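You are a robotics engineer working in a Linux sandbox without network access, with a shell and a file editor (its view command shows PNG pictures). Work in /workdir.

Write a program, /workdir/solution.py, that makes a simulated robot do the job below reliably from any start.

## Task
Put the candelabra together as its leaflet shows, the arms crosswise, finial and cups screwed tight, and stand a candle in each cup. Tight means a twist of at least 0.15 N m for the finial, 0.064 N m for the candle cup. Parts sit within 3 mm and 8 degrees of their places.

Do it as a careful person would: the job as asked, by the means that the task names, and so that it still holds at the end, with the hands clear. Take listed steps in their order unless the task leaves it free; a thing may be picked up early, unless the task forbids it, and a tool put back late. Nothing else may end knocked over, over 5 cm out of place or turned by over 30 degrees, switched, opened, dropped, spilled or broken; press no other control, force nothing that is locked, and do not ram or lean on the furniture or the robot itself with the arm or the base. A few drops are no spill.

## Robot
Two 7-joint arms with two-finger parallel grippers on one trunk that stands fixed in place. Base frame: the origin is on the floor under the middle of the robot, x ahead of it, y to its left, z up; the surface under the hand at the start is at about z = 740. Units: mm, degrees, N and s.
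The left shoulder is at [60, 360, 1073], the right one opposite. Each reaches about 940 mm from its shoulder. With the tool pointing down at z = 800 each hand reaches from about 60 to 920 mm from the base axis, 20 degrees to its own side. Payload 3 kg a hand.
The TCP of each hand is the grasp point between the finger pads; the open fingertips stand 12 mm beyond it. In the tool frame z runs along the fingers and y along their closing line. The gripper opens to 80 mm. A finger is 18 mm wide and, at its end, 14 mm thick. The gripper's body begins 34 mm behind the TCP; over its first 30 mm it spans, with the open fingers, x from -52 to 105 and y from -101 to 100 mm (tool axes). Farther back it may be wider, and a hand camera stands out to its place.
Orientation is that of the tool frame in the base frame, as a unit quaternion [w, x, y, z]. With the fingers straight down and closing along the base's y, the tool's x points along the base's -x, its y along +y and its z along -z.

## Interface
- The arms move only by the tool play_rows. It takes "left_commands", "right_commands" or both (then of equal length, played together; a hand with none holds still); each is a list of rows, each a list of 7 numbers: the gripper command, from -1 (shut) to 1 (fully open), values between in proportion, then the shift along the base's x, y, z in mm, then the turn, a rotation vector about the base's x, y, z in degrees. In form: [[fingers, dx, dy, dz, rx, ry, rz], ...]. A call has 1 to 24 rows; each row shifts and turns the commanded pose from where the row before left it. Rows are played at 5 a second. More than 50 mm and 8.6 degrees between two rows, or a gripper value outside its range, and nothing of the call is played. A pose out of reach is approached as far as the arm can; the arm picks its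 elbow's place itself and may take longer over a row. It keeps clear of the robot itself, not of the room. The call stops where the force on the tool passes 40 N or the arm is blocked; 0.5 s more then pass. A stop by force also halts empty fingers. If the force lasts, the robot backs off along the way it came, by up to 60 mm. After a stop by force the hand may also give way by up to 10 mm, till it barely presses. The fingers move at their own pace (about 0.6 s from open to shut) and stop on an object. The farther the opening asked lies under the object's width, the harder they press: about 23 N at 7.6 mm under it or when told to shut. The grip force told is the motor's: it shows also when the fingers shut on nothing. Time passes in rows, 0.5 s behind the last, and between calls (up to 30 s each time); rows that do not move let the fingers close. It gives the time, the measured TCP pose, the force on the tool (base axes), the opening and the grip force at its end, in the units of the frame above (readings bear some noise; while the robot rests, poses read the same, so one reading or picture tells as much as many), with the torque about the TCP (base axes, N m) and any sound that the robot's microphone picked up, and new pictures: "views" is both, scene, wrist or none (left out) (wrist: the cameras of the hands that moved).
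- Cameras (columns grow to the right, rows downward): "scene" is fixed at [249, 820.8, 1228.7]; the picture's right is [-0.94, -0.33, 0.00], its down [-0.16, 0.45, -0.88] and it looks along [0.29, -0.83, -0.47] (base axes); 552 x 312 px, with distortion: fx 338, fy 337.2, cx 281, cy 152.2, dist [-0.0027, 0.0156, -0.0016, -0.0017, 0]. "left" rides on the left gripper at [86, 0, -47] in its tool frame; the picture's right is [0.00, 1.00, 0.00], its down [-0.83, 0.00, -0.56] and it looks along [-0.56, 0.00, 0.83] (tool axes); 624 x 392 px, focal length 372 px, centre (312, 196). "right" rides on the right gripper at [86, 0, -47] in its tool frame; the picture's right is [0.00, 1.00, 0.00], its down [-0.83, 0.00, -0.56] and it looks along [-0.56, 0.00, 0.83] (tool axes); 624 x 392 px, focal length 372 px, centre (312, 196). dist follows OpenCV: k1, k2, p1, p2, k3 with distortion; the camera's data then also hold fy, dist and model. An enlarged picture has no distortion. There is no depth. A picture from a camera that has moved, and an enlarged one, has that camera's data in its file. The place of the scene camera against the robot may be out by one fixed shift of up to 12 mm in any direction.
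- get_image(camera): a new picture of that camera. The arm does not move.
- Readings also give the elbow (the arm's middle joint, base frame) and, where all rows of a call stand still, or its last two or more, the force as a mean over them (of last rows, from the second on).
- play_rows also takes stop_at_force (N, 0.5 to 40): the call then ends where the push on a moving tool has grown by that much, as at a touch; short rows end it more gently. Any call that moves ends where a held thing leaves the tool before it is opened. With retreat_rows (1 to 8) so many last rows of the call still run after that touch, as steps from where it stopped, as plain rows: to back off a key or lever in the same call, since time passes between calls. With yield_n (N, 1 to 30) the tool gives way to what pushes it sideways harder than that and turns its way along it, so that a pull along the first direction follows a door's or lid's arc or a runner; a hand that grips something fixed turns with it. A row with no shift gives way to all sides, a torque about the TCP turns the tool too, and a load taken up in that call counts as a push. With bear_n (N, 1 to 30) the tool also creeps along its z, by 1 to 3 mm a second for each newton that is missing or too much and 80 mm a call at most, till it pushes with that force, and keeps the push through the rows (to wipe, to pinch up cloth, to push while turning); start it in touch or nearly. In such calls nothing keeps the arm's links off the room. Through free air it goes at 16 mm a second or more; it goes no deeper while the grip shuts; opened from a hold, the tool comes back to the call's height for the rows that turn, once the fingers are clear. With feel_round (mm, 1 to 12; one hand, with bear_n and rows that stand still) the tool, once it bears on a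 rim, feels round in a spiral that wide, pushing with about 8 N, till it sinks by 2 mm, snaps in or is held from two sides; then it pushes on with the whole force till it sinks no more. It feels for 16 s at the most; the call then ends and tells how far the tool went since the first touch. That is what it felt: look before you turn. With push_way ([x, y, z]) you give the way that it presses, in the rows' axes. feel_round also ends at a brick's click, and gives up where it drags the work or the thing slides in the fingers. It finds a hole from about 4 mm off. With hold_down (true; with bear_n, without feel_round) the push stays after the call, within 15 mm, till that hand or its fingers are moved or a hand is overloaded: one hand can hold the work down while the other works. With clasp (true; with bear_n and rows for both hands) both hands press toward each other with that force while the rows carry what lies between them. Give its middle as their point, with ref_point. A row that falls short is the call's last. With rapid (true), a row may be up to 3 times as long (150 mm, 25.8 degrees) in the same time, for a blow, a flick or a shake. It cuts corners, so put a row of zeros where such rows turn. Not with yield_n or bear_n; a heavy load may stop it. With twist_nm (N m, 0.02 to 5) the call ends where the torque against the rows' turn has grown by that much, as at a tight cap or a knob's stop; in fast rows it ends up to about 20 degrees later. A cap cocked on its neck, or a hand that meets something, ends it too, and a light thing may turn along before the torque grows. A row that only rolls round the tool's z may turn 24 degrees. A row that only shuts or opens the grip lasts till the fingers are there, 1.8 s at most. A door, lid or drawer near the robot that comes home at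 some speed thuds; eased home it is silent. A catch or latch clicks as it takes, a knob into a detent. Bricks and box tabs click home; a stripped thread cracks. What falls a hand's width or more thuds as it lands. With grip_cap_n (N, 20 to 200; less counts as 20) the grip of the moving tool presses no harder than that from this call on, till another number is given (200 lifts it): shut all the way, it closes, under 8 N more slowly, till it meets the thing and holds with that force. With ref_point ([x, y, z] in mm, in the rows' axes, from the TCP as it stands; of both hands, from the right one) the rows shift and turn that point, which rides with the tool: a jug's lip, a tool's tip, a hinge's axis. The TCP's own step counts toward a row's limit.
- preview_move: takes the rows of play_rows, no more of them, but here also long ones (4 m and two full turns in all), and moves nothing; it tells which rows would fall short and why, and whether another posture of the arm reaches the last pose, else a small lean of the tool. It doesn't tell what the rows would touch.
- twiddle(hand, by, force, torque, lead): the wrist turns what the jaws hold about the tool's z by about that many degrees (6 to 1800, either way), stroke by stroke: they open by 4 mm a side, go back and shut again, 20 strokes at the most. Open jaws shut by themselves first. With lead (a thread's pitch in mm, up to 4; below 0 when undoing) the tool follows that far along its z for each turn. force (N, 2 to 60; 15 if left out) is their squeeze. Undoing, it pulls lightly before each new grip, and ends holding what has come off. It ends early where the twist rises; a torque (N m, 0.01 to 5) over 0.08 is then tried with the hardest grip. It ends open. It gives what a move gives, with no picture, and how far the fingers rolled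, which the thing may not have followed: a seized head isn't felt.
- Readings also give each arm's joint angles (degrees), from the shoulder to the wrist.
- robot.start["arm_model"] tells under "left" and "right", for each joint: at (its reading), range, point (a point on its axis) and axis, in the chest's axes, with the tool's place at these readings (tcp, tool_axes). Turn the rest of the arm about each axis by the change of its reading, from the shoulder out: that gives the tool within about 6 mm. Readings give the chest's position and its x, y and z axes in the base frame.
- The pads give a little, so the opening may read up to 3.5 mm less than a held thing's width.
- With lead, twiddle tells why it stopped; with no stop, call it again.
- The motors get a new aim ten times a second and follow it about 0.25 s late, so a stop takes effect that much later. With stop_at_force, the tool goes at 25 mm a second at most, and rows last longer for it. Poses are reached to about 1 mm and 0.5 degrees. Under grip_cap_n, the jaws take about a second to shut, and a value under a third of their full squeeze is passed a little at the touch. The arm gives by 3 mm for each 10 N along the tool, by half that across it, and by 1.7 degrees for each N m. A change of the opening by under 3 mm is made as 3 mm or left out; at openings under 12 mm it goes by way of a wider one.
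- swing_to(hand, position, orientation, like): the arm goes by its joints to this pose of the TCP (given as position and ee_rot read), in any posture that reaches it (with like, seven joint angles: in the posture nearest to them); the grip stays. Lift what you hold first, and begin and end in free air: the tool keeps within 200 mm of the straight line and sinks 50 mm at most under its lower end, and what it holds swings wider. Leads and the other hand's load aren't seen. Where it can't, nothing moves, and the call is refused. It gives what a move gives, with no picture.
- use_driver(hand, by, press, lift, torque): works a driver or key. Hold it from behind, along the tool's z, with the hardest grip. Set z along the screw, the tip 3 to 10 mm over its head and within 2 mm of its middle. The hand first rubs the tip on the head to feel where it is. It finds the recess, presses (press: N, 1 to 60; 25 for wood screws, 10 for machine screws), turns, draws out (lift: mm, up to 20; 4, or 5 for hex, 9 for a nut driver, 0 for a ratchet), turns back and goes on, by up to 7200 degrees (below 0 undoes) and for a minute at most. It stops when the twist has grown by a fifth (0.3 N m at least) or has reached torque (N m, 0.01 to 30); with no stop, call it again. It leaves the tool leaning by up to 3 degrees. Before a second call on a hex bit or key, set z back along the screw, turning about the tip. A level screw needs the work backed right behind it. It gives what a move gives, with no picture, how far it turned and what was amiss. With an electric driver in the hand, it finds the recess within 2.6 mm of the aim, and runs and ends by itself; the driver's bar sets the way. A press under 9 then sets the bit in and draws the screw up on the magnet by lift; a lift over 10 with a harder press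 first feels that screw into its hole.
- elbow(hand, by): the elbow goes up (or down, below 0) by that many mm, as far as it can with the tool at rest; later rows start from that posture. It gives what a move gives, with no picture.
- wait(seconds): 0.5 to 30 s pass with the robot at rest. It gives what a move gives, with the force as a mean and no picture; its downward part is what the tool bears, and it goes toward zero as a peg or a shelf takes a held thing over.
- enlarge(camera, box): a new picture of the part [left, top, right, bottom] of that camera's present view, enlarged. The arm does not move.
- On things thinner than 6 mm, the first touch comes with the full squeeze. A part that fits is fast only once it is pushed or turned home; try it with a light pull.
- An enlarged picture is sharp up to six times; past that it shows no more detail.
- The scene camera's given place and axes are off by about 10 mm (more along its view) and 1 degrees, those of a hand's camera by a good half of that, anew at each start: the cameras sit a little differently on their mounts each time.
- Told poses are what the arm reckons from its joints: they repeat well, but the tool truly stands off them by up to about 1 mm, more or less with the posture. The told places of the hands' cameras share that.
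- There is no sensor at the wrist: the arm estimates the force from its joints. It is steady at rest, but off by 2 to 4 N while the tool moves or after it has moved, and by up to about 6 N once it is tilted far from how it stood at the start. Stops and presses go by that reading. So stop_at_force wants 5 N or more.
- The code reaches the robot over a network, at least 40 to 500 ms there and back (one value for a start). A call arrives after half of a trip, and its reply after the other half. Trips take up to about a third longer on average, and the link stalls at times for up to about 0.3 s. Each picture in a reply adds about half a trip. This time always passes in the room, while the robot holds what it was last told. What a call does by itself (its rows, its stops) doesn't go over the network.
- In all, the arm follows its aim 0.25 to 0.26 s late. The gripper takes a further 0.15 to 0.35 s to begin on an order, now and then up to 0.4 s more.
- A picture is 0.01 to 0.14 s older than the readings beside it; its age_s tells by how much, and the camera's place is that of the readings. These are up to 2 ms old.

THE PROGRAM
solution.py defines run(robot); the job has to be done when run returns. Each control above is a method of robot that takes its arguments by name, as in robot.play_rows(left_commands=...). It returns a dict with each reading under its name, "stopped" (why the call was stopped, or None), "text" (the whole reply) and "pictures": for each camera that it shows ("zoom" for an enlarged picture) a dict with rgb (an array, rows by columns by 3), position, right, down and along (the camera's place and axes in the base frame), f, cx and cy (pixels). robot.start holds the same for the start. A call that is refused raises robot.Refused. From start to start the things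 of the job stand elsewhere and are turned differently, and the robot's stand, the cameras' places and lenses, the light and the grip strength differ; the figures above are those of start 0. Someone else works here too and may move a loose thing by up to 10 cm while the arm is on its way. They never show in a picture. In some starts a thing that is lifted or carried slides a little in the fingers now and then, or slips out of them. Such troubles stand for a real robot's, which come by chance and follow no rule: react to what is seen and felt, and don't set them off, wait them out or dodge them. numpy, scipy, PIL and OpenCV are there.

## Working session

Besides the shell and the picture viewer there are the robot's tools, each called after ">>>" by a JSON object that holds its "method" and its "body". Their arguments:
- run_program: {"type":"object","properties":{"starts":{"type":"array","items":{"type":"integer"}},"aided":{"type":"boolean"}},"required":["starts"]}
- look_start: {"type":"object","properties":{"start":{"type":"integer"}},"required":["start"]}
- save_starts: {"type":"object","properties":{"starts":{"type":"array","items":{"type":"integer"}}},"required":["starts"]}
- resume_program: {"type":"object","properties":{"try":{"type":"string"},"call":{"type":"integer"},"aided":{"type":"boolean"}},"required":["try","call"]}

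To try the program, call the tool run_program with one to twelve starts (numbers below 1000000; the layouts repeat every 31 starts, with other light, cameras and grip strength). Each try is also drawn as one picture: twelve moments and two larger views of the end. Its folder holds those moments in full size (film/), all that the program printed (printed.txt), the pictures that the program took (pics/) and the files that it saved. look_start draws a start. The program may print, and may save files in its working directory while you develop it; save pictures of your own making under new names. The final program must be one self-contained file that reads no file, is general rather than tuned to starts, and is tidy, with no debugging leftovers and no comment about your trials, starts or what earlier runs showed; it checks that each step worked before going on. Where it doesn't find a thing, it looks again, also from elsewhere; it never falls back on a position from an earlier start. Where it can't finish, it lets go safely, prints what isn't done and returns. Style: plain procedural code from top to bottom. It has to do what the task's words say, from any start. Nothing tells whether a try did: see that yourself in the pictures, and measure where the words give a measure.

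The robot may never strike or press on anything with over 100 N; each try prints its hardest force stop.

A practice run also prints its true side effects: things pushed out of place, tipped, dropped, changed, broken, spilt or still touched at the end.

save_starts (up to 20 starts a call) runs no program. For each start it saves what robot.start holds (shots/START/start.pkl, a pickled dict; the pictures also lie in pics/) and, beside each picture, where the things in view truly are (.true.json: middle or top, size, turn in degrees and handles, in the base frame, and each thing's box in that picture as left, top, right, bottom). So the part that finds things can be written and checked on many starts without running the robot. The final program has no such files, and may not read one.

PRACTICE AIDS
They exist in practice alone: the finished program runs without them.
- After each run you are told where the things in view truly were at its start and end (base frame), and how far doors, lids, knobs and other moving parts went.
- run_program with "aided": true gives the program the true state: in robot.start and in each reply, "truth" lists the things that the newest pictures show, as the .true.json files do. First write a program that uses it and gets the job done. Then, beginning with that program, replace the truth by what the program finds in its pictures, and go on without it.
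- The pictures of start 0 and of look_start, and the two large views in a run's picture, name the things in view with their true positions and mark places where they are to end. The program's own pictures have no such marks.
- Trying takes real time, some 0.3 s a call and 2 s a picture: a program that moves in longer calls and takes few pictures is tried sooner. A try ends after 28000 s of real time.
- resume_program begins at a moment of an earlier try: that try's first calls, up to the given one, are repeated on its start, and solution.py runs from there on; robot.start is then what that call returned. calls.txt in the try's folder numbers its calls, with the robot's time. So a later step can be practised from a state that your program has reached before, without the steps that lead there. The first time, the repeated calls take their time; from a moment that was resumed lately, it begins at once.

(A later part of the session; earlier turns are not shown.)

>>> {"method": "run_program", "body": {"starts": [157,158,159,160,161,162,163,164,165,166,167,168]}}

```text
start 157: the program ran to its end; ended at 1901 s after 846 calls; force stops 0; side effects: none; picture: runs/049_start157/film.png
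truly, at the start (base frame, mm): candelabra foot middle [501.0, 171.0, 813.0], turned -179.0 degrees; bell cover middle [715.0, -22.0, 758.0], turned -119.0 degrees; long arm middle [697.0, 181.0, 752.0], turned -90.0 degrees; black bead middle [773.0, 359.0, 758.0], turned 75.0 degrees; short arm middle [615.0, 123.0, 751.0], turned -90.0 degrees; collar middle [639.0, 413.0, 746.0], turned 131.0 degrees; votive candle middle [674.0, -173.0, 763.0], turned -31.0 degrees; votive candle middle [540.0, -201.0, 763.0], turned -160.0 degrees; votive candle middle [603.0, -336.0, 763.0], turned 108.0 degrees; votive candle middle [518.0, -409.0, 763.0], turned -28.0 degrees; finial middle [611.0, 273.0, 753.0], turned 123.0 degrees; candle cup middle [570.0, -23.0, 759.0], turned -74.0 degrees; candle cup middle [695.0, -403.0, 759.0], turned -133.0 degrees; candle cup middle [679.0, -478.0, 759.0], turned 93.0 degrees; candle cup middle [586.0, -136.0, 759.0], turned -5.0 degrees
truly, at the end (base frame, mm): candelabra foot middle [490.0, 116.0, 812.0], turned 178.0 degrees; bell cover middle [490.0, 117.0, 778.0], turned -116.0 degrees; long arm middle [489.0, 116.0, 808.0], turned -2.0 degrees; black bead middle [490.0, 116.0, 828.0], turned 73.0 degrees; short arm middle [490.0, 116.0, 857.0], turned -92.0 degrees; collar middle [490.0, 115.0, 866.0], turned 131.0 degrees; votive candle middle [389.0, 119.0, 850.0], turned -96.0 degrees; votive candle middle [590.0, 112.0, 850.0], turned -72.0 degrees; votive candle middle [491.0, 180.0, 899.0], turned 56.0 degrees; votive candle middle [487.0, 52.0, 899.0], turned 110.0 degrees; finial middle [490.0, 116.0, 896.0], turned 57.0 degrees; candle cup middle [589.0, 112.0, 830.0], turned -178.0 degrees; candle cup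 middle [492.0, 180.0, 879.0], turned 156.0 degrees; candle cup middle [487.0, 52.0, 879.0], turned 60.0 degrees; candle cup middle [390.0, 119.0, 830.0], turned -97.0 degrees
setback: the candle slipped out of the fingers
the candelabra is complete

start 158: the program ran to its end; ended at 1557 s after 751 calls; force stops 0; side effects: none; picture: runs/049_start158/film.png
truly, at the start (base frame, mm): candelabra foot middle [615.0, -89.0, 813.0], turned -78.0 degrees; bell cover middle [769.0, -47.0, 758.0], turned 105.0 degrees; long arm middle [463.0, 307.0, 752.0], turned -8.0 degrees; black bead middle [801.0, 225.0, 758.0], turned 67.0 degrees; short arm middle [640.0, 120.0, 751.0], turned 79.0 degrees; collar middle [432.0, 156.0, 746.0], turned -35.0 degrees; votive candle middle [410.0, -337.0, 763.0], turned -47.0 degrees; votive candle middle [558.0, -450.0, 763.0], turned 24.0 degrees; votive candle middle [463.0, -273.0, 763.0], turned 173.0 degrees; votive candle middle [606.0, -320.0, 763.0], turned -13.0 degrees; finial middle [817.0, 368.0, 753.0], turned 51.0 degrees; candle cup middle [460.0, -200.0, 759.0], turned 13.0 degrees; candle cup middle [759.0, -278.0, 759.0], turned -90.0 degrees; candle cup middle [791.0, -472.0, 759.0], turned 13.0 degrees; candle cup middle [743.0, -198.0, 759.0], turned 77.0 degrees
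truly, at the end (base frame, mm): candelabra foot middle [580.0, -92.0, 812.0], turned -92.0 degrees; bell cover middle [580.0, -91.0, 778.0], turned 105.0 degrees; long arm middle [580.0, -92.0, 808.0], turned -2.0 degrees; black bead middle [580.0, -92.0, 828.0], turned 65.0 degrees; short arm middle [580.0, -92.0, 857.0], turned 88.0 degrees; collar middle [580.0, -91.0, 866.0], turned -37.0 degrees; votive candle middle [582.0, -27.0, 899.0], turned -109.0 degrees; votive candle middle [578.0, -156.0, 899.0], turned 172.0 degrees; votive candle middle [681.0, -96.0, 850.0], turned -110.0 degrees; votive candle middle [479.0, -87.0, 850.0], turned 164.0 degrees; finial middle [580.0, -92.0, 896.0], turned 25.0 degrees; candle cup middle [679.0, -96.0, 830.0], turned 111.0 degrees; candle cup middle [582.0, -28.0, 879.0], turned -160.0 degrees; candle cup middle [578.0, -156.0, 879.0], turned -1.0 degrees; candle cup middle [480.0, -87.0, 830.0], turned -97.0 degrees
the candelabra is complete

start 159: the program ran to its end; ended at 1690 s after 807 calls; force stops 0; side effects: none; picture: runs/049_start159/film.png
truly, at the start (base frame, mm): candelabra foot middle [792.0, -81.0, 813.0], turned 101.0 degrees; bell cover middle [810.0, 152.0, 758.0], turned -56.0 degrees; long arm middle [534.0, -29.0, 752.0], turned 106.0 degrees; black bead middle [669.0, -61.0, 758.0], turned 52.0 degrees; short arm middle [687.0, 108.0, 751.0], turned -100.0 degrees; collar middle [803.0, 243.0, 746.0], turned 169.0 degrees; votive candle middle [626.0, -258.0, 763.0], turned 118.0 degrees; votive candle middle [690.0, -408.0, 763.0], turned -20.0 degrees; votive candle middle [549.0, -473.0, 763.0], turned 48.0 degrees; votive candle middle [751.0, -234.0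, 763.0], turned -102.0 degrees; finial middle [481.0, 196.0, 753.0], turned -12.0 degrees; candle cup middle [766.0, 41.0, 759.0], turned 94.0 degrees; candle cup middle [791.0, -404.0, 759.0], turned 56.0 degrees; candle cup middle [780.0, -305.0, 759.0], turned -55.0 degrees; candle cup middle [489.0, -202.0, 759.0], turned 163.0 degrees
truly, at the end (base frame, mm): candelabra foot middle [521.0, 28.0, 812.0], turned 86.0 degrees; bell cover middle [520.0, 29.0, 778.0], turned -53.0 degrees; long arm middle [521.0, 28.0, 808.0], turned 176.0 degrees; black bead middle [521.0, 28.0, 828.0], turned 48.0 degrees; short arm middle [520.0, 28.0, 857.0], turned -94.0 degrees; collar middle [520.0, 28.0, 866.0], turned 162.0 degrees; votive candle middle [621.0, 22.0, 850.0], turned -166.0 degrees; votive candle middle [524.0, 93.0, 899.0], turned -65.0 degrees; votive candle middle [516.0, -36.0, 899.0], turned 174.0 degrees; votive candle middle [420.0, 35.0, 850.0], turned 74.0 degrees; finial middle [521.0, 28.0, 896.0], turned -15.0 degrees; candle cup middle [421.0, 35.0, 830.0], turned -177.0 degrees; candle cup middle [516.0, -35.0, 879.0], turned 56.0 degrees; candle cup middle [525.0, 92.0, 879.0], turned 165.0 degrees; candle cup middle [621.0, 21.0, 830.0], turned -90.0 degrees
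setback: the cup is not where it was seen
the candelabra is complete

start 160: the program ran to its end; ended at 1912 s after 767 calls; force stops 0; side effects: none; picture: runs/049_start160/film.png
truly, at the start (base frame, mm): candelabra foot middle [719.0, -6.0, 813.0], turned -36.0 degrees; bell cover middle [490.0, 229.0, 758.0], turned 161.0 degrees; long arm middle [818.0, 299.0, 752.0], turned -122.0 degrees; black bead middle [548.0, -60.0, 758.0], turned -18.0 degrees; short arm middle [565.0, 366.0, 751.0], turned 36.0 degrees; collar middle [717.0, 143.0, 746.0], turned 140.0 degrees; votive candle middle [845.0, -370.0, 763.0], turned -62.0 degrees; votive candle middle [526.0, -209.0, 763.0], turned -57.0 degrees; votive candle middle [779.0, -389.0, 763.0], turned 178.0 degrees; votive candle middle [597.0, -184.0, 763.0], turned -91.0 degrees; finial middle [642.0, 161.0, 753.0], turned -106.0 degrees; candle cup middle [780.0, -296.0, 759.0], turned 57.0 degrees; candle cup middle [362.0, -117.0, 759.0], turned 137.0 degrees; candle cup middle [713.0, -461.0, 759.0], turned -102.0 degrees; candle cup middle [414.0, -419.0, 759.0], turned 118.0 degrees
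truly, at the end (base frame, mm): candelabra foot middle [550.0, 60.0, 812.0], turned -1.0 degrees; bell cover middle [550.0, 61.0, 778.0], turned 155.0 degrees; long arm middle [549.0, 61.0, 808.0], turned 179.0 degrees; black bead middle [549.0, 60.0, 828.0], turned -23.0 degrees; short arm middle [550.0, 61.0, 857.0], turned 89.0 degrees; collar middle [551.0, 60.0, 866.0], turned 136.0 degrees; votive candle middle [549.0, -4.0, 899.0], turned 107.0 degrees; votive candle middle [449.0, 63.0, 850.0], turned 122.0 degrees; votive candle middle [552.0, 124.0, 899.0], turned 126.0 degrees; votive candle middle [650.0, 59.0, 850.0], turned -2.0 degrees; finial middle [550.0, 60.0, 896.0], turned -5.0 degrees; candle cup middle [450.0, 63.0, 830.0], turned -105.0 degrees; candle cup middle [649.0, 59.0, 830.0], turned -134.0 degrees; candle cup middle [549.0, -3.0, 879.0], turned -102.0 degrees; candle cup middle [552.0, 125.0, 879.0], turned 57.0 degrees
the candelabra is complete

start 161: the program ran to its end; ended at 1740 s after 804 calls; force stops 0; side effects: none; picture: runs/049_start161/film.png
truly, at the start (base frame, mm): candelabra foot middle [796.0, -29.0, 813.0], turned -76.0 degrees; bell cover middle [736.0, 334.0, 758.0], turned 113.0 degrees; long arm middle [829.0, 234.0, 752.0], turned -98.0 degrees; black bead middle [596.0, -28.0, 758.0], turned -170.0 degrees; short arm middle [634.0, 359.0, 751.0], turned 99.0 degrees; collar middle [506.0, 26.0, 746.0], turned -21.0 degrees; votive candle middle [782.0, -440.0, 763.0], turned -157.0 degrees; votive candle middle [683.0, -276.0, 763.0], turned -22.0 degrees; votive candle middle [537.0, -209.0, 763.0], turned -161.0 degrees; votive candle middle [796.0, -335.0, 763.0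], turned -92.0 degrees; finial middle [672.0, 46.0, 753.0], turned -53.0 degrees; candle cup middle [747.0, -220.0, 759.0], turned 94.0 degrees; candle cup middle [488.0, -280.0, 759.0], turned -145.0 degrees; candle cup middle [667.0, -109.0, 759.0], turned 67.0 degrees; candle cup middle [816.0, -227.0, 759.0], turned 129.0 degrees
truly, at the end (base frame, mm): candelabra foot middle [485.0, 119.0, 812.0], turned 178.0 degrees; bell cover middle [485.0, 119.0, 778.0], turned 113.0 degrees; long arm middle [485.0, 119.0, 808.0], turned 178.0 degrees; black bead middle [485.0, 119.0, 828.0], turned -161.0 degrees; short arm middle [485.0, 119.0, 857.0], turned 88.0 degrees; collar middle [485.0, 119.0, 866.0], turned -18.0 degrees; votive candle middle [484.0, 54.0, 899.0], turned -29.0 degrees; votive candle middle [384.0, 123.0, 850.0], turned 155.0 degrees; votive candle middle [586.0, 116.0, 850.0], turned -73.0 degrees; votive candle middle [486.0, 183.0, 899.0], turned -133.0 degrees; finial middle [485.0, 119.0, 896.0], turned 101.0 degrees; candle cup middle [487.0, 183.0, 879.0], turned 32.0 degrees; candle cup middle [385.0, 123.0, 830.0], turned 29.0 degrees; candle cup middle [585.0, 116.0, 830.0], turned 156.0 degrees; candle cup middle [484.0, 55.0, 879.0], turned 94.0 degrees
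setback: something is in the way of the post
the candelabra is complete

start 162: the program ran to its end; ended at 1937 s after 931 calls; force stops 0; side effects: none; picture: runs/049_start162/film.png
truly, at the start (base frame, mm): candelabra foot middle [740.0, -83.0, 813.0], turned 11.0 degrees; bell cover middle [503.0, -109.0, 758.0], turned -56.0 degrees; long arm middle [908.0, 260.0, 752.0], turned -18.0 degrees; black bead middle [685.0, 319.0, 758.0], turned 16.0 degrees; short arm middle [718.0, 142.0, 751.0], turned 92.0 degrees; collar middle [615.0, 158.0, 746.0], turned 57.0 degrees; votive candle middle [726.0, -332.0, 763.0], turned -147.0 degrees; votive candle middle [629.0, -487.0, 763.0], turned 78.0 degrees; votive candle middle [403.0, -288.0, 763.0], turned 59.0 degrees; votive candle middle [625.0, -208.0, 763.0], turned 92.0 degrees; finial middle [416.0, 123.0, 753.0], turned -78.0 degrees; candle cup middle [625.0, 77.0, 759.0], turned -86.0 degrees; candle cup middle [614.0, -146.0, 759.0], turned -17.0 degrees; candle cup middle [597.0, -40.0, 759.0], turned 97.0 degrees; candle cup middle [525.0, -229.0, 759.0], turned -19.0 degrees
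truly, at the end (base frame, mm): candelabra foot middle [549.0, 2.0, 812.0], turned -2.0 degrees; bell cover middle [548.0, 2.0, 778.0], turned -53.0 degrees; long arm middle [549.0, 2.0, 808.0], turned 178.0 degrees; black bead middle [548.0, 2.0, 828.0], turned 21.0 degrees; short arm middle [549.0, 2.0, 857.0], turned 88.0 degrees; votive candle middle [550.0, 67.0, 899.0], turned 93.0 degrees; votive candle middle [547.0, -63.0, 899.0], turned -144.0 degrees; votive candle middle [449.0, 6.0, 850.0], turned -122.0 degrees; votive candle middle [650.0, -2.0, 850.0], turned 169.0 degrees; finial middle [549.0, 2.0, 896.0], turned -8.0 degrees; candle cup middle [449.0, 5.0, 830.0], turned 0.0 degrees; candle cup middle [649.0, -2.0, 830.0], turned 75.0 degrees; candle cup middle [551.0, 66.0, 879.0], turned -45.0 degrees; candle cup middle [547.0, -62.0, 879.0], turned -33.0 degrees
setback: the candle is not where it was seen
the candelabra is complete

start 163: the program ran to its end; ended at 2178 s after 1403 calls; force stops 0; side effects: none; picture: runs/049_start163/film.png
truly, at the start (base frame, mm): candelabra foot middle [679.0, -106.0, 813.0], turned 8.0 degrees; bell cover middle [504.0, 174.0, 758.0], turned -52.0 degrees; long arm middle [602.0, 379.0, 752.0], turned -124.0 degrees; black bead middle [348.0, 226.0, 758.0], turned 164.0 degrees; short arm middle [692.0, 164.0, 751.0], turned 46.0 degrees; collar middle [521.0, 47.0, 746.0], turned 87.0 degrees; votive candle middle [536.0, -240.0, 763.0], turned -29.0 degrees; votive candle middle [611.0, -226.0, 763.0], turned 56.0 degrees; votive candle middle [713.0, -547.0, 763.0], turned -1.0 degrees; votive candle middle [648.0, -297.0, 763.0], turned -95.0 degrees; finial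 middle [689.0, 15.0, 753.0], turned 50.0 degrees; candle cup middle [376.0, -170.0, 759.0], turned -119.0 degrees; candle cup middle [543.0, -56.0, 759.0], turned 168.0 degrees; candle cup middle [740.0, -393.0, 759.0], turned -52.0 degrees; candle cup middle [739.0, -277.0, 759.0], turned 39.0 degrees; candelabra leaflet middle [903.0, -35.0, 873.0], turned -91.0 degrees
truly, at the end (base frame, mm): candelabra foot middle [580.0, -91.0, 813.0], turned 0.0 degrees; bell cover middle [580.0, -91.0, 778.0], turned -54.0 degrees; long arm middle [581.0, -91.0, 808.0], turned 180.0 degrees; black bead middle [580.0, -91.0, 828.0], turned 164.0 degrees; short arm middle [580.0, -91.0, 857.0], turned 90.0 degrees; collar middle [614.0, -15.0, 754.0], turned 90.0 degrees; votive candle middle [536.0, -240.0, 763.0], turned -29.0 degrees; votive candle middle [581.0, -321.0, 763.0], turned 56.0 degrees; votive candle middle [713.0, -547.0, 763.0], turned -1.0 degrees; votive candle middle [648.0, -297.0, 763.0], turned -95.0 degrees; finial middle [560.0, 219.0, 764.0], turned -139.0 degrees; candle cup middle [376.0, -170.0, 759.0], turned -119.0 degrees; candle cup middle [440.0, 160.0, 759.0], turned 168.0 degrees; candle cup middle [740.0, -393.0, 759.0], turned -52.0 degrees; candle cup middle [739.0, -277.0, 759.0], turned 39.0 degrees
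setback: the long arm slipped out of the fingers
setback: the collar slipped out of the fingers
setback: the finial slipped out of the fingers
setback: the collar can't be taken from above
setback: the collar can't be taken from above
setback: there is no way to take the collar
setback: there is no way to take the collar
setback: there is no way to take the collar
setback: there is no way to take the collar
setback: there is no way to take the collar
setback: there is no way to take the collar
not finished, as there is no way to take the collar; not in place: 1 x collar, 1 x finial, 4 x cup, 4 x candle

start 164: the program ran to its end; ended at 1781 s after 840 calls; force stops 0; side effects: none; picture: runs/049_start164/film.png
truly, at the start (base frame, mm): candelabra foot middle [576.0, -145.0, 813.0], turned -18.0 degrees; bell cover middle [631.0, 309.0, 758.0], turned 102.0 degrees; long arm middle [390.0, 228.0, 752.0], turned -97.0 degrees; black bead middle [824.0, 239.0, 758.0], turned 70.0 degrees; short arm middle [688.0, 54.0, 751.0], turned 86.0 degrees; collar middle [783.0, 112.0, 746.0], turned 117.0 degrees; votive candle middle [787.0, -215.0, 763.0], turned 58.0 degrees; votive candle middle [623.0, -264.0, 763.0], turned -80.0 degrees; votive candle middle [590.0, -335.0, 763.0], turned 31.0 degrees; votive candle middle [758.0, -43.0, 763.0], turned 130.0 degrees; finial middle [657.0, 196.0, 753.0], turned -29.0 degrees; candle cup middle [378.0, -233.0, 759.0], turned -178.0 degrees; candle cup middle [840.0, -427.0, 759.0], turned 103.0 degrees; candle cup middle [539.0, 14.0, 759.0], turned -21.0 degrees; candle cup middle [746.0, -537.0, 759.0], turned 15.0 degrees
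truly, at the end (base frame, mm): candelabra foot middle [554.0, -120.0, 812.0], turned -5.0 degrees; bell cover middle [555.0, -121.0, 778.0], turned 102.0 degrees; long arm middle [554.0, -120.0, 808.0], turned 175.0 degrees; black bead middle [554.0, -119.0, 828.0], turned 64.0 degrees; short arm middle [554.0, -120.0, 857.0], turned 85.0 degrees; collar middle [554.0, -120.0, 866.0], turned 116.0 degrees; votive candle middle [549.0, -184.0, 899.0], turned 172.0 degrees; votive candle middle [655.0, -129.0, 850.0], turned -25.0 degrees; votive candle middle [560.0, -55.0, 899.0], turned -24.0 degrees; votive candle middle [454.0, -111.0, 850.0], turned -45.0 degrees; finial middle [554.0, -120.0, 896.0], turned -65.0 degrees; candle cup middle [560.0, -56.0, 879.0], turned 102.0 degrees; candle cup middle [455.0, -110.0, 830.0], turned 26.0 degrees; candle cup middle [654.0, -129.0, 830.0], turned -119.0 degrees; candle cup middle [548.0, -183.0, 879.0], turned -158.0 degrees
setback: the cup is not where it was seen
the candelabra is complete

start 165: the program ran to its end; ended at 1690 s after 770 calls; force stops 0; side effects: none; picture: runs/049_start165/film.png
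truly, at the start (base frame, mm): candelabra foot middle [613.0, -17.0, 813.0], turned -114.0 degrees; bell cover middle [466.0, 106.0, 758.0], turned 11.0 degrees; long arm middle [781.0, 164.0, 752.0], turned 71.0 degrees; black bead middle [827.0, 338.0, 758.0], turned -27.0 degrees; short arm middle [643.0, 253.0, 751.0], turned -88.0 degrees; collar middle [555.0, 216.0, 746.0], turned -103.0 degrees; votive candle middle [509.0, -405.0, 763.0], turned 125.0 degrees; votive candle middle [778.0, -330.0, 763.0], turned -2.0 degrees; votive candle middle [695.0, -463.0, 763.0], turned 86.0 degrees; votive candle middle [468.0, -107.0, 763.0], turned -177.0 degrees; finial middle [722.0, 422.0, 753.0], turned -26.0 degrees; candle cup middle [623.0, -261.0, 759.0], turned -91.0 degrees; candle cup middle [862.0, -353.0, 759.0], turned 13.0 degrees; candle cup middle [514.0, -309.0, 759.0], turned 28.0 degrees; candle cup middle [705.0, -221.0, 759.0], turned -108.0 degrees; candelabra leaflet middle [954.0, -40.0, 873.0], turned -90.0 degrees
truly, at the end (base frame, mm): candelabra foot middle [613.0, -17.0, 812.0], turned -117.0 degrees; bell cover middle [613.0, -17.0, 778.0], turned 10.0 degrees; long arm middle [613.0, -16.0, 808.0], turned -28.0 degrees; black bead middle [612.0, -17.0, 828.0], turned -25.0 degrees; short arm middle [613.0, -17.0, 857.0], turned -118.0 degrees; collar middle [613.0, -17.0, 866.0], turned -97.0 degrees; votive candle middle [642.0, 41.0, 899.0], turned 96.0 degrees; votive candle middle [524.0, 31.0, 850.0], turned 180.0 degrees; votive candle middle [582.0, -73.0, 899.0], turned -152.0 degrees; votive candle middle [701.0, -64.0, 850.0], turned -65.0 degrees; finial middle [613.0, -17.0, 896.0], turned -97.0 degrees; candle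 cup middle [524.0, 30.0, 830.0], turned 74.0 degrees; candle cup middle [583.0, -73.0, 879.0], turned 70.0 degrees; candle cup middle [643.0, 40.0, 879.0], turned -101.0 degrees; candle cup middle [701.0, -63.0, 830.0], turned -49.0 degrees
setback: the finial slipped out of the fingers
the candelabra is complete

start 166: the program ran to its end; ended at 1902 s after 807 calls; force stops 0; side effects: none; picture: runs/049_start166/film.png
truly, at the start (base frame, mm): candelabra foot middle [646.0, -25.0, 813.0], turned -178.0 degrees; bell cover middle [564.0, -222.0, 758.0], turned 109.0 degrees; long arm middle [839.0, 264.0, 752.0], turned 1.0 degrees; black bead middle [754.0, 30.0, 758.0], turned -154.0 degrees; short arm middle [540.0, 139.0, 751.0], turned -162.0 degrees; collar middle [699.0, 159.0, 746.0], turned 33.0 degrees; votive candle middle [858.0, -328.0, 763.0], turned -177.0 degrees; votive candle middle [373.0, -419.0, 763.0], turned 33.0 degrees; votive candle middle [621.0, -372.0, 763.0], turned -114.0 degrees; votive candle middle [656.0, -441.0, 763.0], turned -15.0 degrees; finial middle [515.0, -72.0, 753.0], turned 55.0 degrees; candle cup middle [652.0, -259.0, 759.0], turned 126.0 degrees; candle cup middle [743.0, -326.0, 759.0], turned 69.0 degrees; candle cup middle [449.0, -325.0, 759.0], turned 109.0 degrees; candle cup middle [614.0, -543.0, 759.0], turned 78.0 degrees
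truly, at the end (base frame, mm): candelabra foot middle [610.0, 34.0, 812.0], turned 178.0 degrees; bell cover middle [611.0, 34.0, 778.0], turned 109.0 degrees; long arm middle [610.0, 34.0, 808.0], turned -3.0 degrees; black bead middle [610.0, 35.0, 828.0], turned -160.0 degrees; short arm middle [610.0, 34.0, 857.0], turned -93.0 degrees; collar middle [611.0, 34.0, 866.0], turned 25.0 degrees; votive candle middle [613.0, 99.0, 899.0], turned 61.0 degrees; votive candle middle [607.0, -31.0, 899.0], turned 141.0 degrees; votive candle middle [710.0, 30.0, 850.0], turned -36.0 degrees; votive candle middle [511.0, 39.0, 850.0], turned 172.0 degrees; finial middle [610.0, 34.0, 896.0], turned -25.0 degrees; candle cup middle [710.0, 29.0, 830.0], turned -148.0 degrees; candle cup middle [511.0, 39.0, 830.0], turned -111.0 degrees; candle cup middle [614.0, 98.0, 879.0], turned 52.0 degrees; candle cup middle [607.0, -30.0, 879.0], turned 25.0 degrees
setback: the bead slipped out of the fingers
the candelabra is complete

start 167: the program ran to its end; ended at 1816 s after 884 calls; force stops 0; side effects: none; picture: runs/049_start167/film.png
truly, at the start (base frame, mm): candelabra foot middle [635.0, -69.0, 813.0], turned -77.0 degrees; bell cover middle [716.0, 142.0, 758.0], turned 63.0 degrees; long arm middle [443.0, 328.0, 752.0], turned 179.0 degrees; black bead middle [535.0, 95.0, 758.0], turned 134.0 degrees; short arm middle [758.0, -48.0, 751.0], turned 85.0 degrees; collar middle [738.0, 258.0, 746.0], turned 26.0 degrees; votive candle middle [699.0, -210.0, 763.0], turned 177.0 degrees; votive candle middle [445.0, -579.0, 763.0], turned 39.0 degrees; votive candle middle [408.0, -303.0, 763.0], turned -136.0 degrees; votive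 candle middle [815.0, -383.0, 763.0], turned -107.0 degrees; finial middle [478.0, 161.0, 753.0], turned 177.0 degrees; candle cup middle [530.0, -243.0, 759.0], turned 111.0 degrees; candle cup middle [723.0, -561.0, 759.0], turned 4.0 degrees; candle cup middle [488.0, -76.0, 759.0], turned 16.0 degrees; candle cup middle [677.0, -380.0, 759.0], turned -78.0 degrees; candelabra leaflet middle [904.0, -90.0, 873.0], turned -90.0 degrees
truly, at the end (base frame, mm): candelabra foot middle [549.0, -60.0, 812.0], turned -90.0 degrees; bell cover middle [550.0, -60.0, 778.0], turned 65.0 degrees; long arm middle [549.0, -60.0, 808.0], turned 179.0 degrees; black bead middle [550.0, -61.0, 828.0], turned 117.0 degrees; short arm middle [550.0, -60.0, 857.0], turned 89.0 degrees; collar middle [549.0, -60.0, 866.0], turned 25.0 degrees; votive candle middle [650.0, -61.0, 850.0], turned -104.0 degrees; votive candle middle [549.0, -125.0, 899.0], turned 52.0 degrees; votive candle middle [448.0, -58.0, 850.0], turned 44.0 degrees; votive candle middle [551.0, 5.0, 899.0], turned 172.0 degrees; finial middle [549.0, -60.0, 896.0], turned 27.0 degrees; candle cup middle [449.0, -58.0, 830.0], turned -85.0 degrees; candle cup middle [549.0, -124.0, 879.0], turned -177.0 degrees; candle cup middle [649.0, -61.0, 830.0], turned 105.0 degrees; candle cup middle [551.0, 4.0, 879.0], turned -148.0 degrees
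setback: the long arm slipped out of the fingers
setback: the candle slipped out of the fingers
the candelabra is complete

start 168: the program ran to its end; ended at 1729 s after 862 calls; force stops 0; side effects: none; picture: runs/049_start168/film.png
truly, at the start (base frame, mm): candelabra foot middle [694.0, 23.0, 813.0], turned -166.0 degrees; bell cover middle [578.0, 286.0, 758.0], turned -20.0 degrees; long arm middle [729.0, 428.0, 752.0], turned -23.0 degrees; black bead middle [822.0, 117.0, 758.0], turned -136.0 degrees; short arm middle [873.0, 280.0, 751.0], turned -157.0 degrees; collar middle [647.0, 188.0, 746.0], turned 55.0 degrees; votive candle middle [777.0, -173.0, 763.0], turned -79.0 degrees; votive candle middle [839.0, -259.0, 763.0], turned -179.0 degrees; votive candle middle [733.0, -342.0, 763.0], turned 72.0 degrees; votive candle middle [672.0, -438.0, 763.0], turned 6.0 degrees; finial middle [656.0, 270.0, 753.0], turned -128.0 degrees; candle cup middle [881.0, -129.0, 759.0], turned -119.0 degrees; candle cup middle [525.0, -231.0, 759.0], turned -120.0 degrees; candle cup middle [721.0, -98.0, 759.0], turned 180.0 degrees; candle cup middle [760.0, -234.0, 759.0], turned 5.0 degrees
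truly, at the end (base frame, mm): candelabra foot middle [610.0, 30.0, 812.0], turned 177.0 degrees; bell cover middle [611.0, 30.0, 778.0], turned -22.0 degrees; long arm middle [610.0, 30.0, 808.0], turned -4.0 degrees; black bead middle [610.0, 30.0, 828.0], turned 160.0 degrees; short arm middle [610.0, 30.0, 857.0], turned -97.0 degrees; collar middle [611.0, 30.0, 866.0], turned 55.0 degrees; votive candle middle [710.0, 25.0, 850.0], turned 26.0 degrees; votive candle middle [511.0, 37.0, 850.0], turned -3.0 degrees; votive candle middle [618.0, 95.0, 899.0], turned 16.0 degrees; votive candle middle [602.0, -34.0, 899.0], turned 149.0 degrees; finial middle [610.0, 30.0, 896.0], turned 43.0 degrees; candle cup middle [603.0, -33.0, 879.0], turned 99.0 degrees; candle cup middle [510.0, 36.0, 830.0], turned 54.0 degrees; candle cup middle [710.0, 24.0, 830.0], turned -98.0 degrees; candle cup middle [618.0, 94.0, 879.0], turned -80.0 degrees
setback: the candle is not where it was seen
the candelabra is complete
```

```bash
cd /workdir && ls runs | tail -20 && cmp solution.py runs/049_start168/solution.py && echo same && cat dev/last.py && cat dev/pm.py && ls runs/049_start162 && cat runs/049_start162/printed.txt
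```

```text
043_start156
044_start150
045_start107
046_start107
047_start107
048_start144
048_start148
048_start156
049_start157
049_start158
049_start159
049_start160
049_start161
049_start162
049_start163
049_start164
049_start165
049_start166
049_start167
049_start168
same
# last.py RUNNUMBER : last picture of each try of that run
import sys,glob,os,cv2,numpy as np
ims=[]
for d in sorted(glob.glob('/workdir/runs/%s_*'%sys.argv[1])):
    fs=sorted([f for f in glob.glob(d+'/pics/*.png') if 'scene' not in f],key=lambda f:int(os.path.basename(f).split('_')[0]))
    im=cv2.resize(cv2.imread(fs[-1]),None,fx=.55,fy=.55);cv2.putText(im,d.split('start')[-1],(4,20),0,.7,(255,255,0),2);ims.append(im)
while len(ims)%4: ims.append(ims[0]*0)
cv2.imwrite('/workdir/v.png',np.vstack([np.hstack(ims[i:i+4]) for i in range(0,len(ims),4)]))
import sys,glob,re,json
from PIL import Image,ImageDraw
d=f'/workdir/runs/{sys.argv[1]}/pics/';lo,hi=int(sys.argv[2]),int(sys.argv[3]);step=int(sys.argv[4]) if len(sys.argv)>4 else 1
F=sorted((int(f.split('/')[-1].split('_')[0]),f) for f in glob.glob(d+'*.png'));F=[x for x in F if lo<=x[0]<=hi][::step][:16]
W,H=312,196;im=Image.new('RGB',(4*W,H*((len(F)+3)//4)))
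for i,(n,f) in enumerate(F):
    p=Image.open(f).resize((W,H));j=json.load(open(f[:-3]+'json'));ImageDraw.Draw(p).text((3,3),f"{n} {f.split('_')[-1][0]} {[round(v) for v in j['position']]}",'cyan');im.paste(p,(W*(i%4),H*(i//4)))
im.save(sys.argv[5] if len(sys.argv)>5 else '/workdir/v.png');print([n for n,_ in F])
calls.txt
film
film.png
pics
printed.txt
solution.py
setback: the candle is not where it was seen
the candelabra is complete
```

View /workdir/runs/049_start162/film.png

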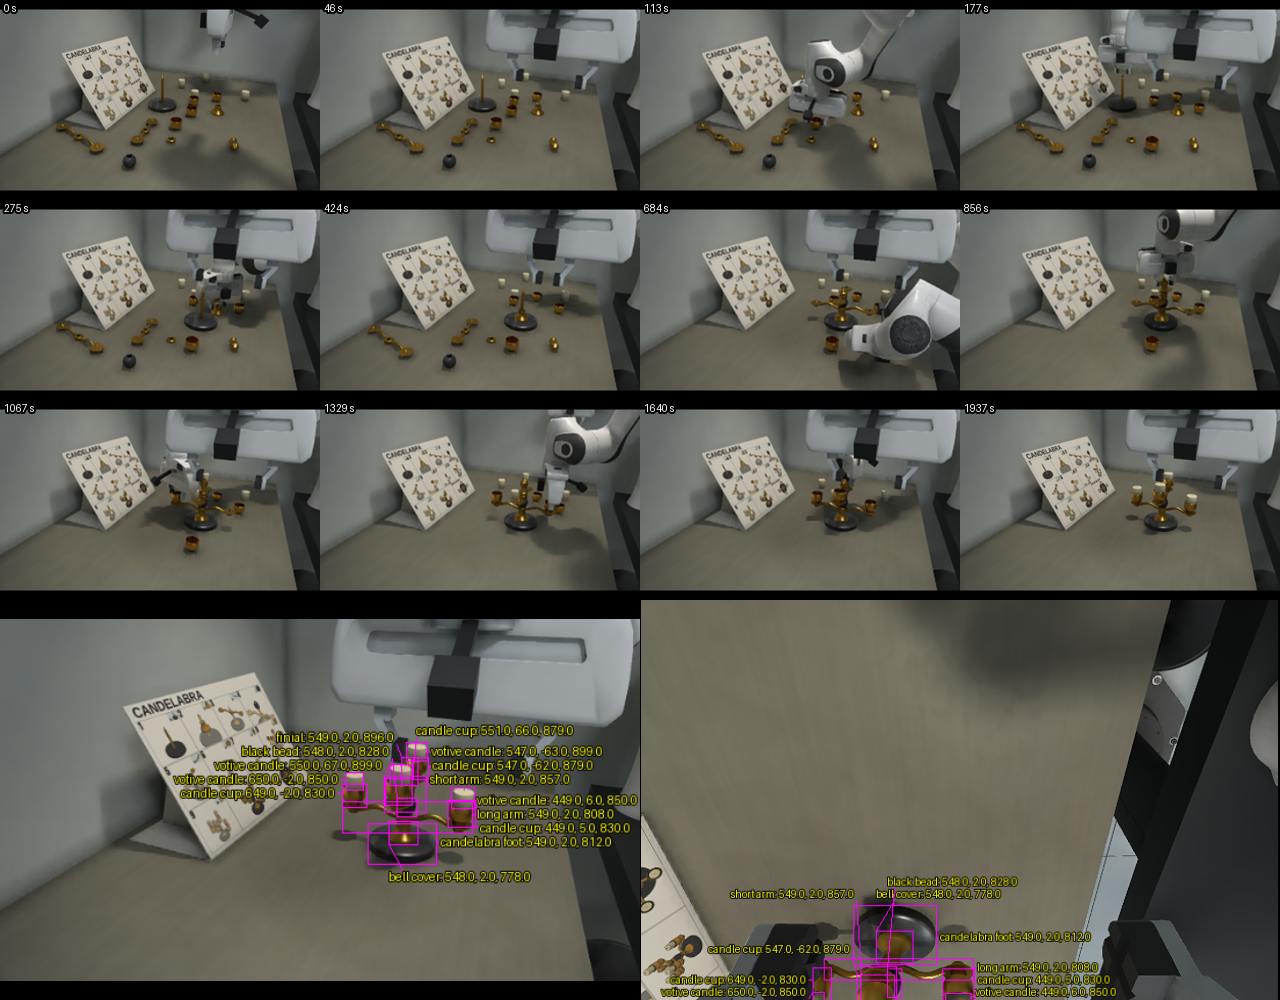

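View /workdir/runs/049_start163/film.png

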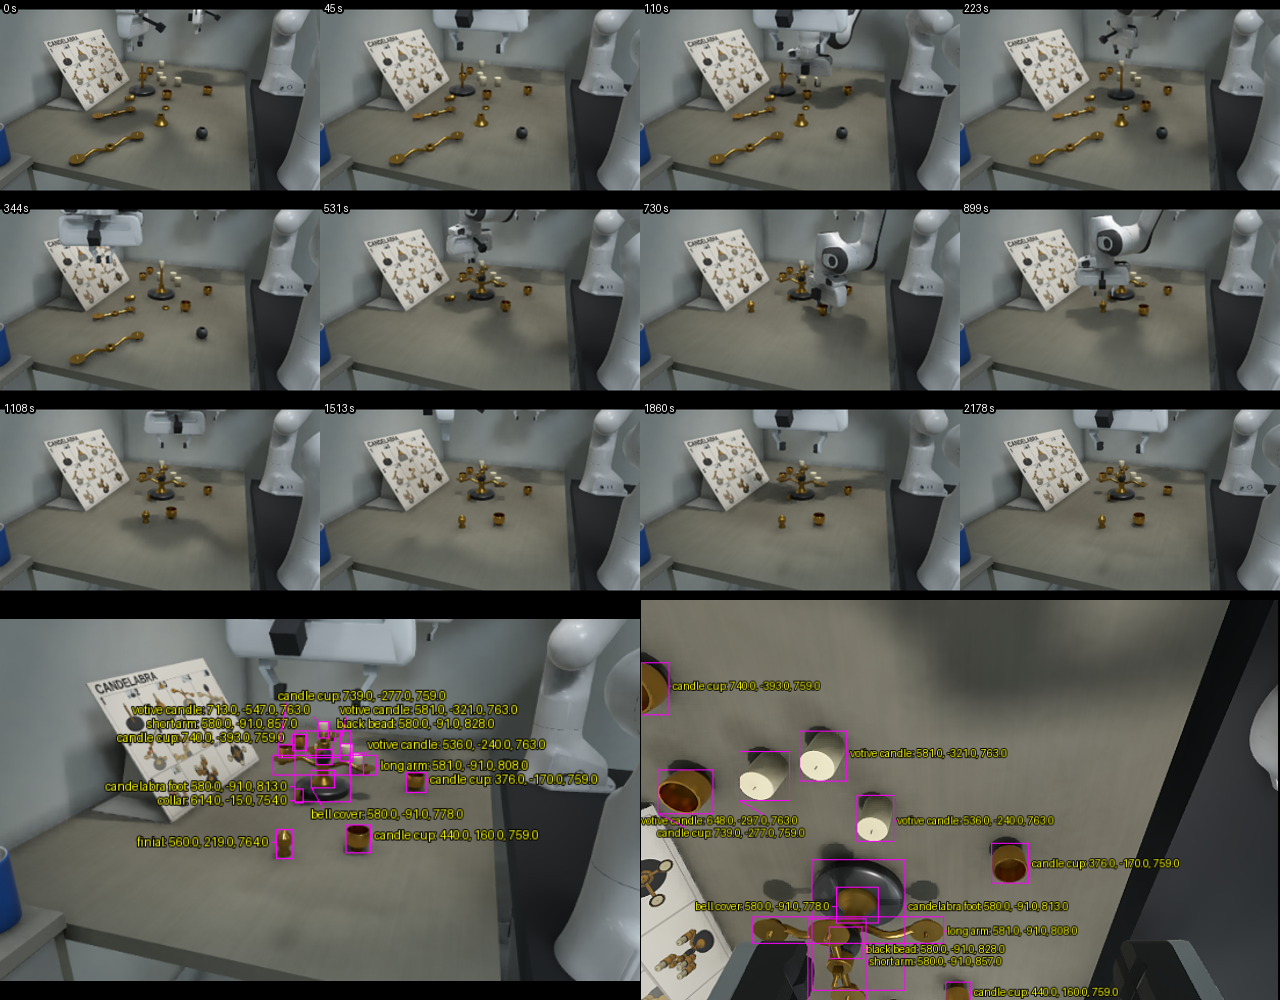

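```bash
cd /workdir && python3 dev/last.py 049 && cp v.png v_last.png && cat runs/049_start163/printed.txt && ls runs/049_start163/pics/*.png | wc -l && ls runs/049_start162/pics/*.png | tr '\n' ' ' | sed 's#runs/049_start162/pics/##g' && wc -l src/*.py
```

```text
setback: the long arm slipped out of the fingers
setback: the collar slipped out of the fingers
setback: the finial slipped out of the fingers
setback: the collar can't be taken from above
setback: the collar can't be taken from above
setback: there is no way to take the collar
setback: there is no way to take the collar
setback: there is no way to take the collar
setback: there is no way to take the collar
setback: there is no way to take the collar
setback: there is no way to take the collar
not finished, as there is no way to take the collar; not in place: 1 x collar, 1 x finial, 4 x cup, 4 x candle
219
000_left.png 000_right.png 000_scene.png 011_left.png 014_left.png 019_left.png 024_left.png 031_left.png 040_left.png 046_right.png 049_right.png 054_right.png 059_right.png 066_right.png 075_right.png 085_left.png 093_left.png 104_left.png 114_left.png 132_right.png 143_right.png 161_left.png 166_left.png 170_left.png 174_left.png 189_right.png 193_right.png 198_right.png 202_right.png 205_right.png 215_right.png 218_right.png 232_right.png 240_left.png 253_left.png 258_left.png 262_left.png 265_left.png 270_left.png 274_left.png 281_left.png 289_left.png 296_right.png 299_right.png 304_right.png 308_right.png 315_right.png 323_right.png 333_left.png 350_left.png 358_left.png 369_left.png 373_left.png 384_left.png 388_left.png 398_left.png 401_left.png 414_left.png 419_left.png 429_left.png 433_left.png 443_left.png 448_left.png 458_left.png 461_left.png 473_left.png 487_right.png 503_right.png 521_left.png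 529_left.png 532_left.png 541_left.png 590_left.png 594_left.png 605_right.png 617_right.png 620_right.png 660_right.png 672_left.png 682_left.png 685_left.png 723_left.png 734_right.png 746_right.png 749_right.png 786_right.png 792_right.png 801_right.png 804_right.png 841_right.png 845_right.png 856_right.png 859_right.png 868_right.png 878_right.png 881_right.png 893_right.png 896_right.png 904_right.png 914_right.png 919_right.png 924_right.png 927_right.png 930_right.png 941_right.png 944_right.png 956_right.png 962_right.png 977_right.png 980_right.png 993_right.png    77 src/a_head.py
   91 src/b_shapes.py
  260 src/c_fit.py
  228 src/d_arm.py
  170 src/e_find.py
  470 src/f_plan.py
  258 src/g_track.py
  381 src/h_act.py
  127 src/i_job.py
 2062 total
```

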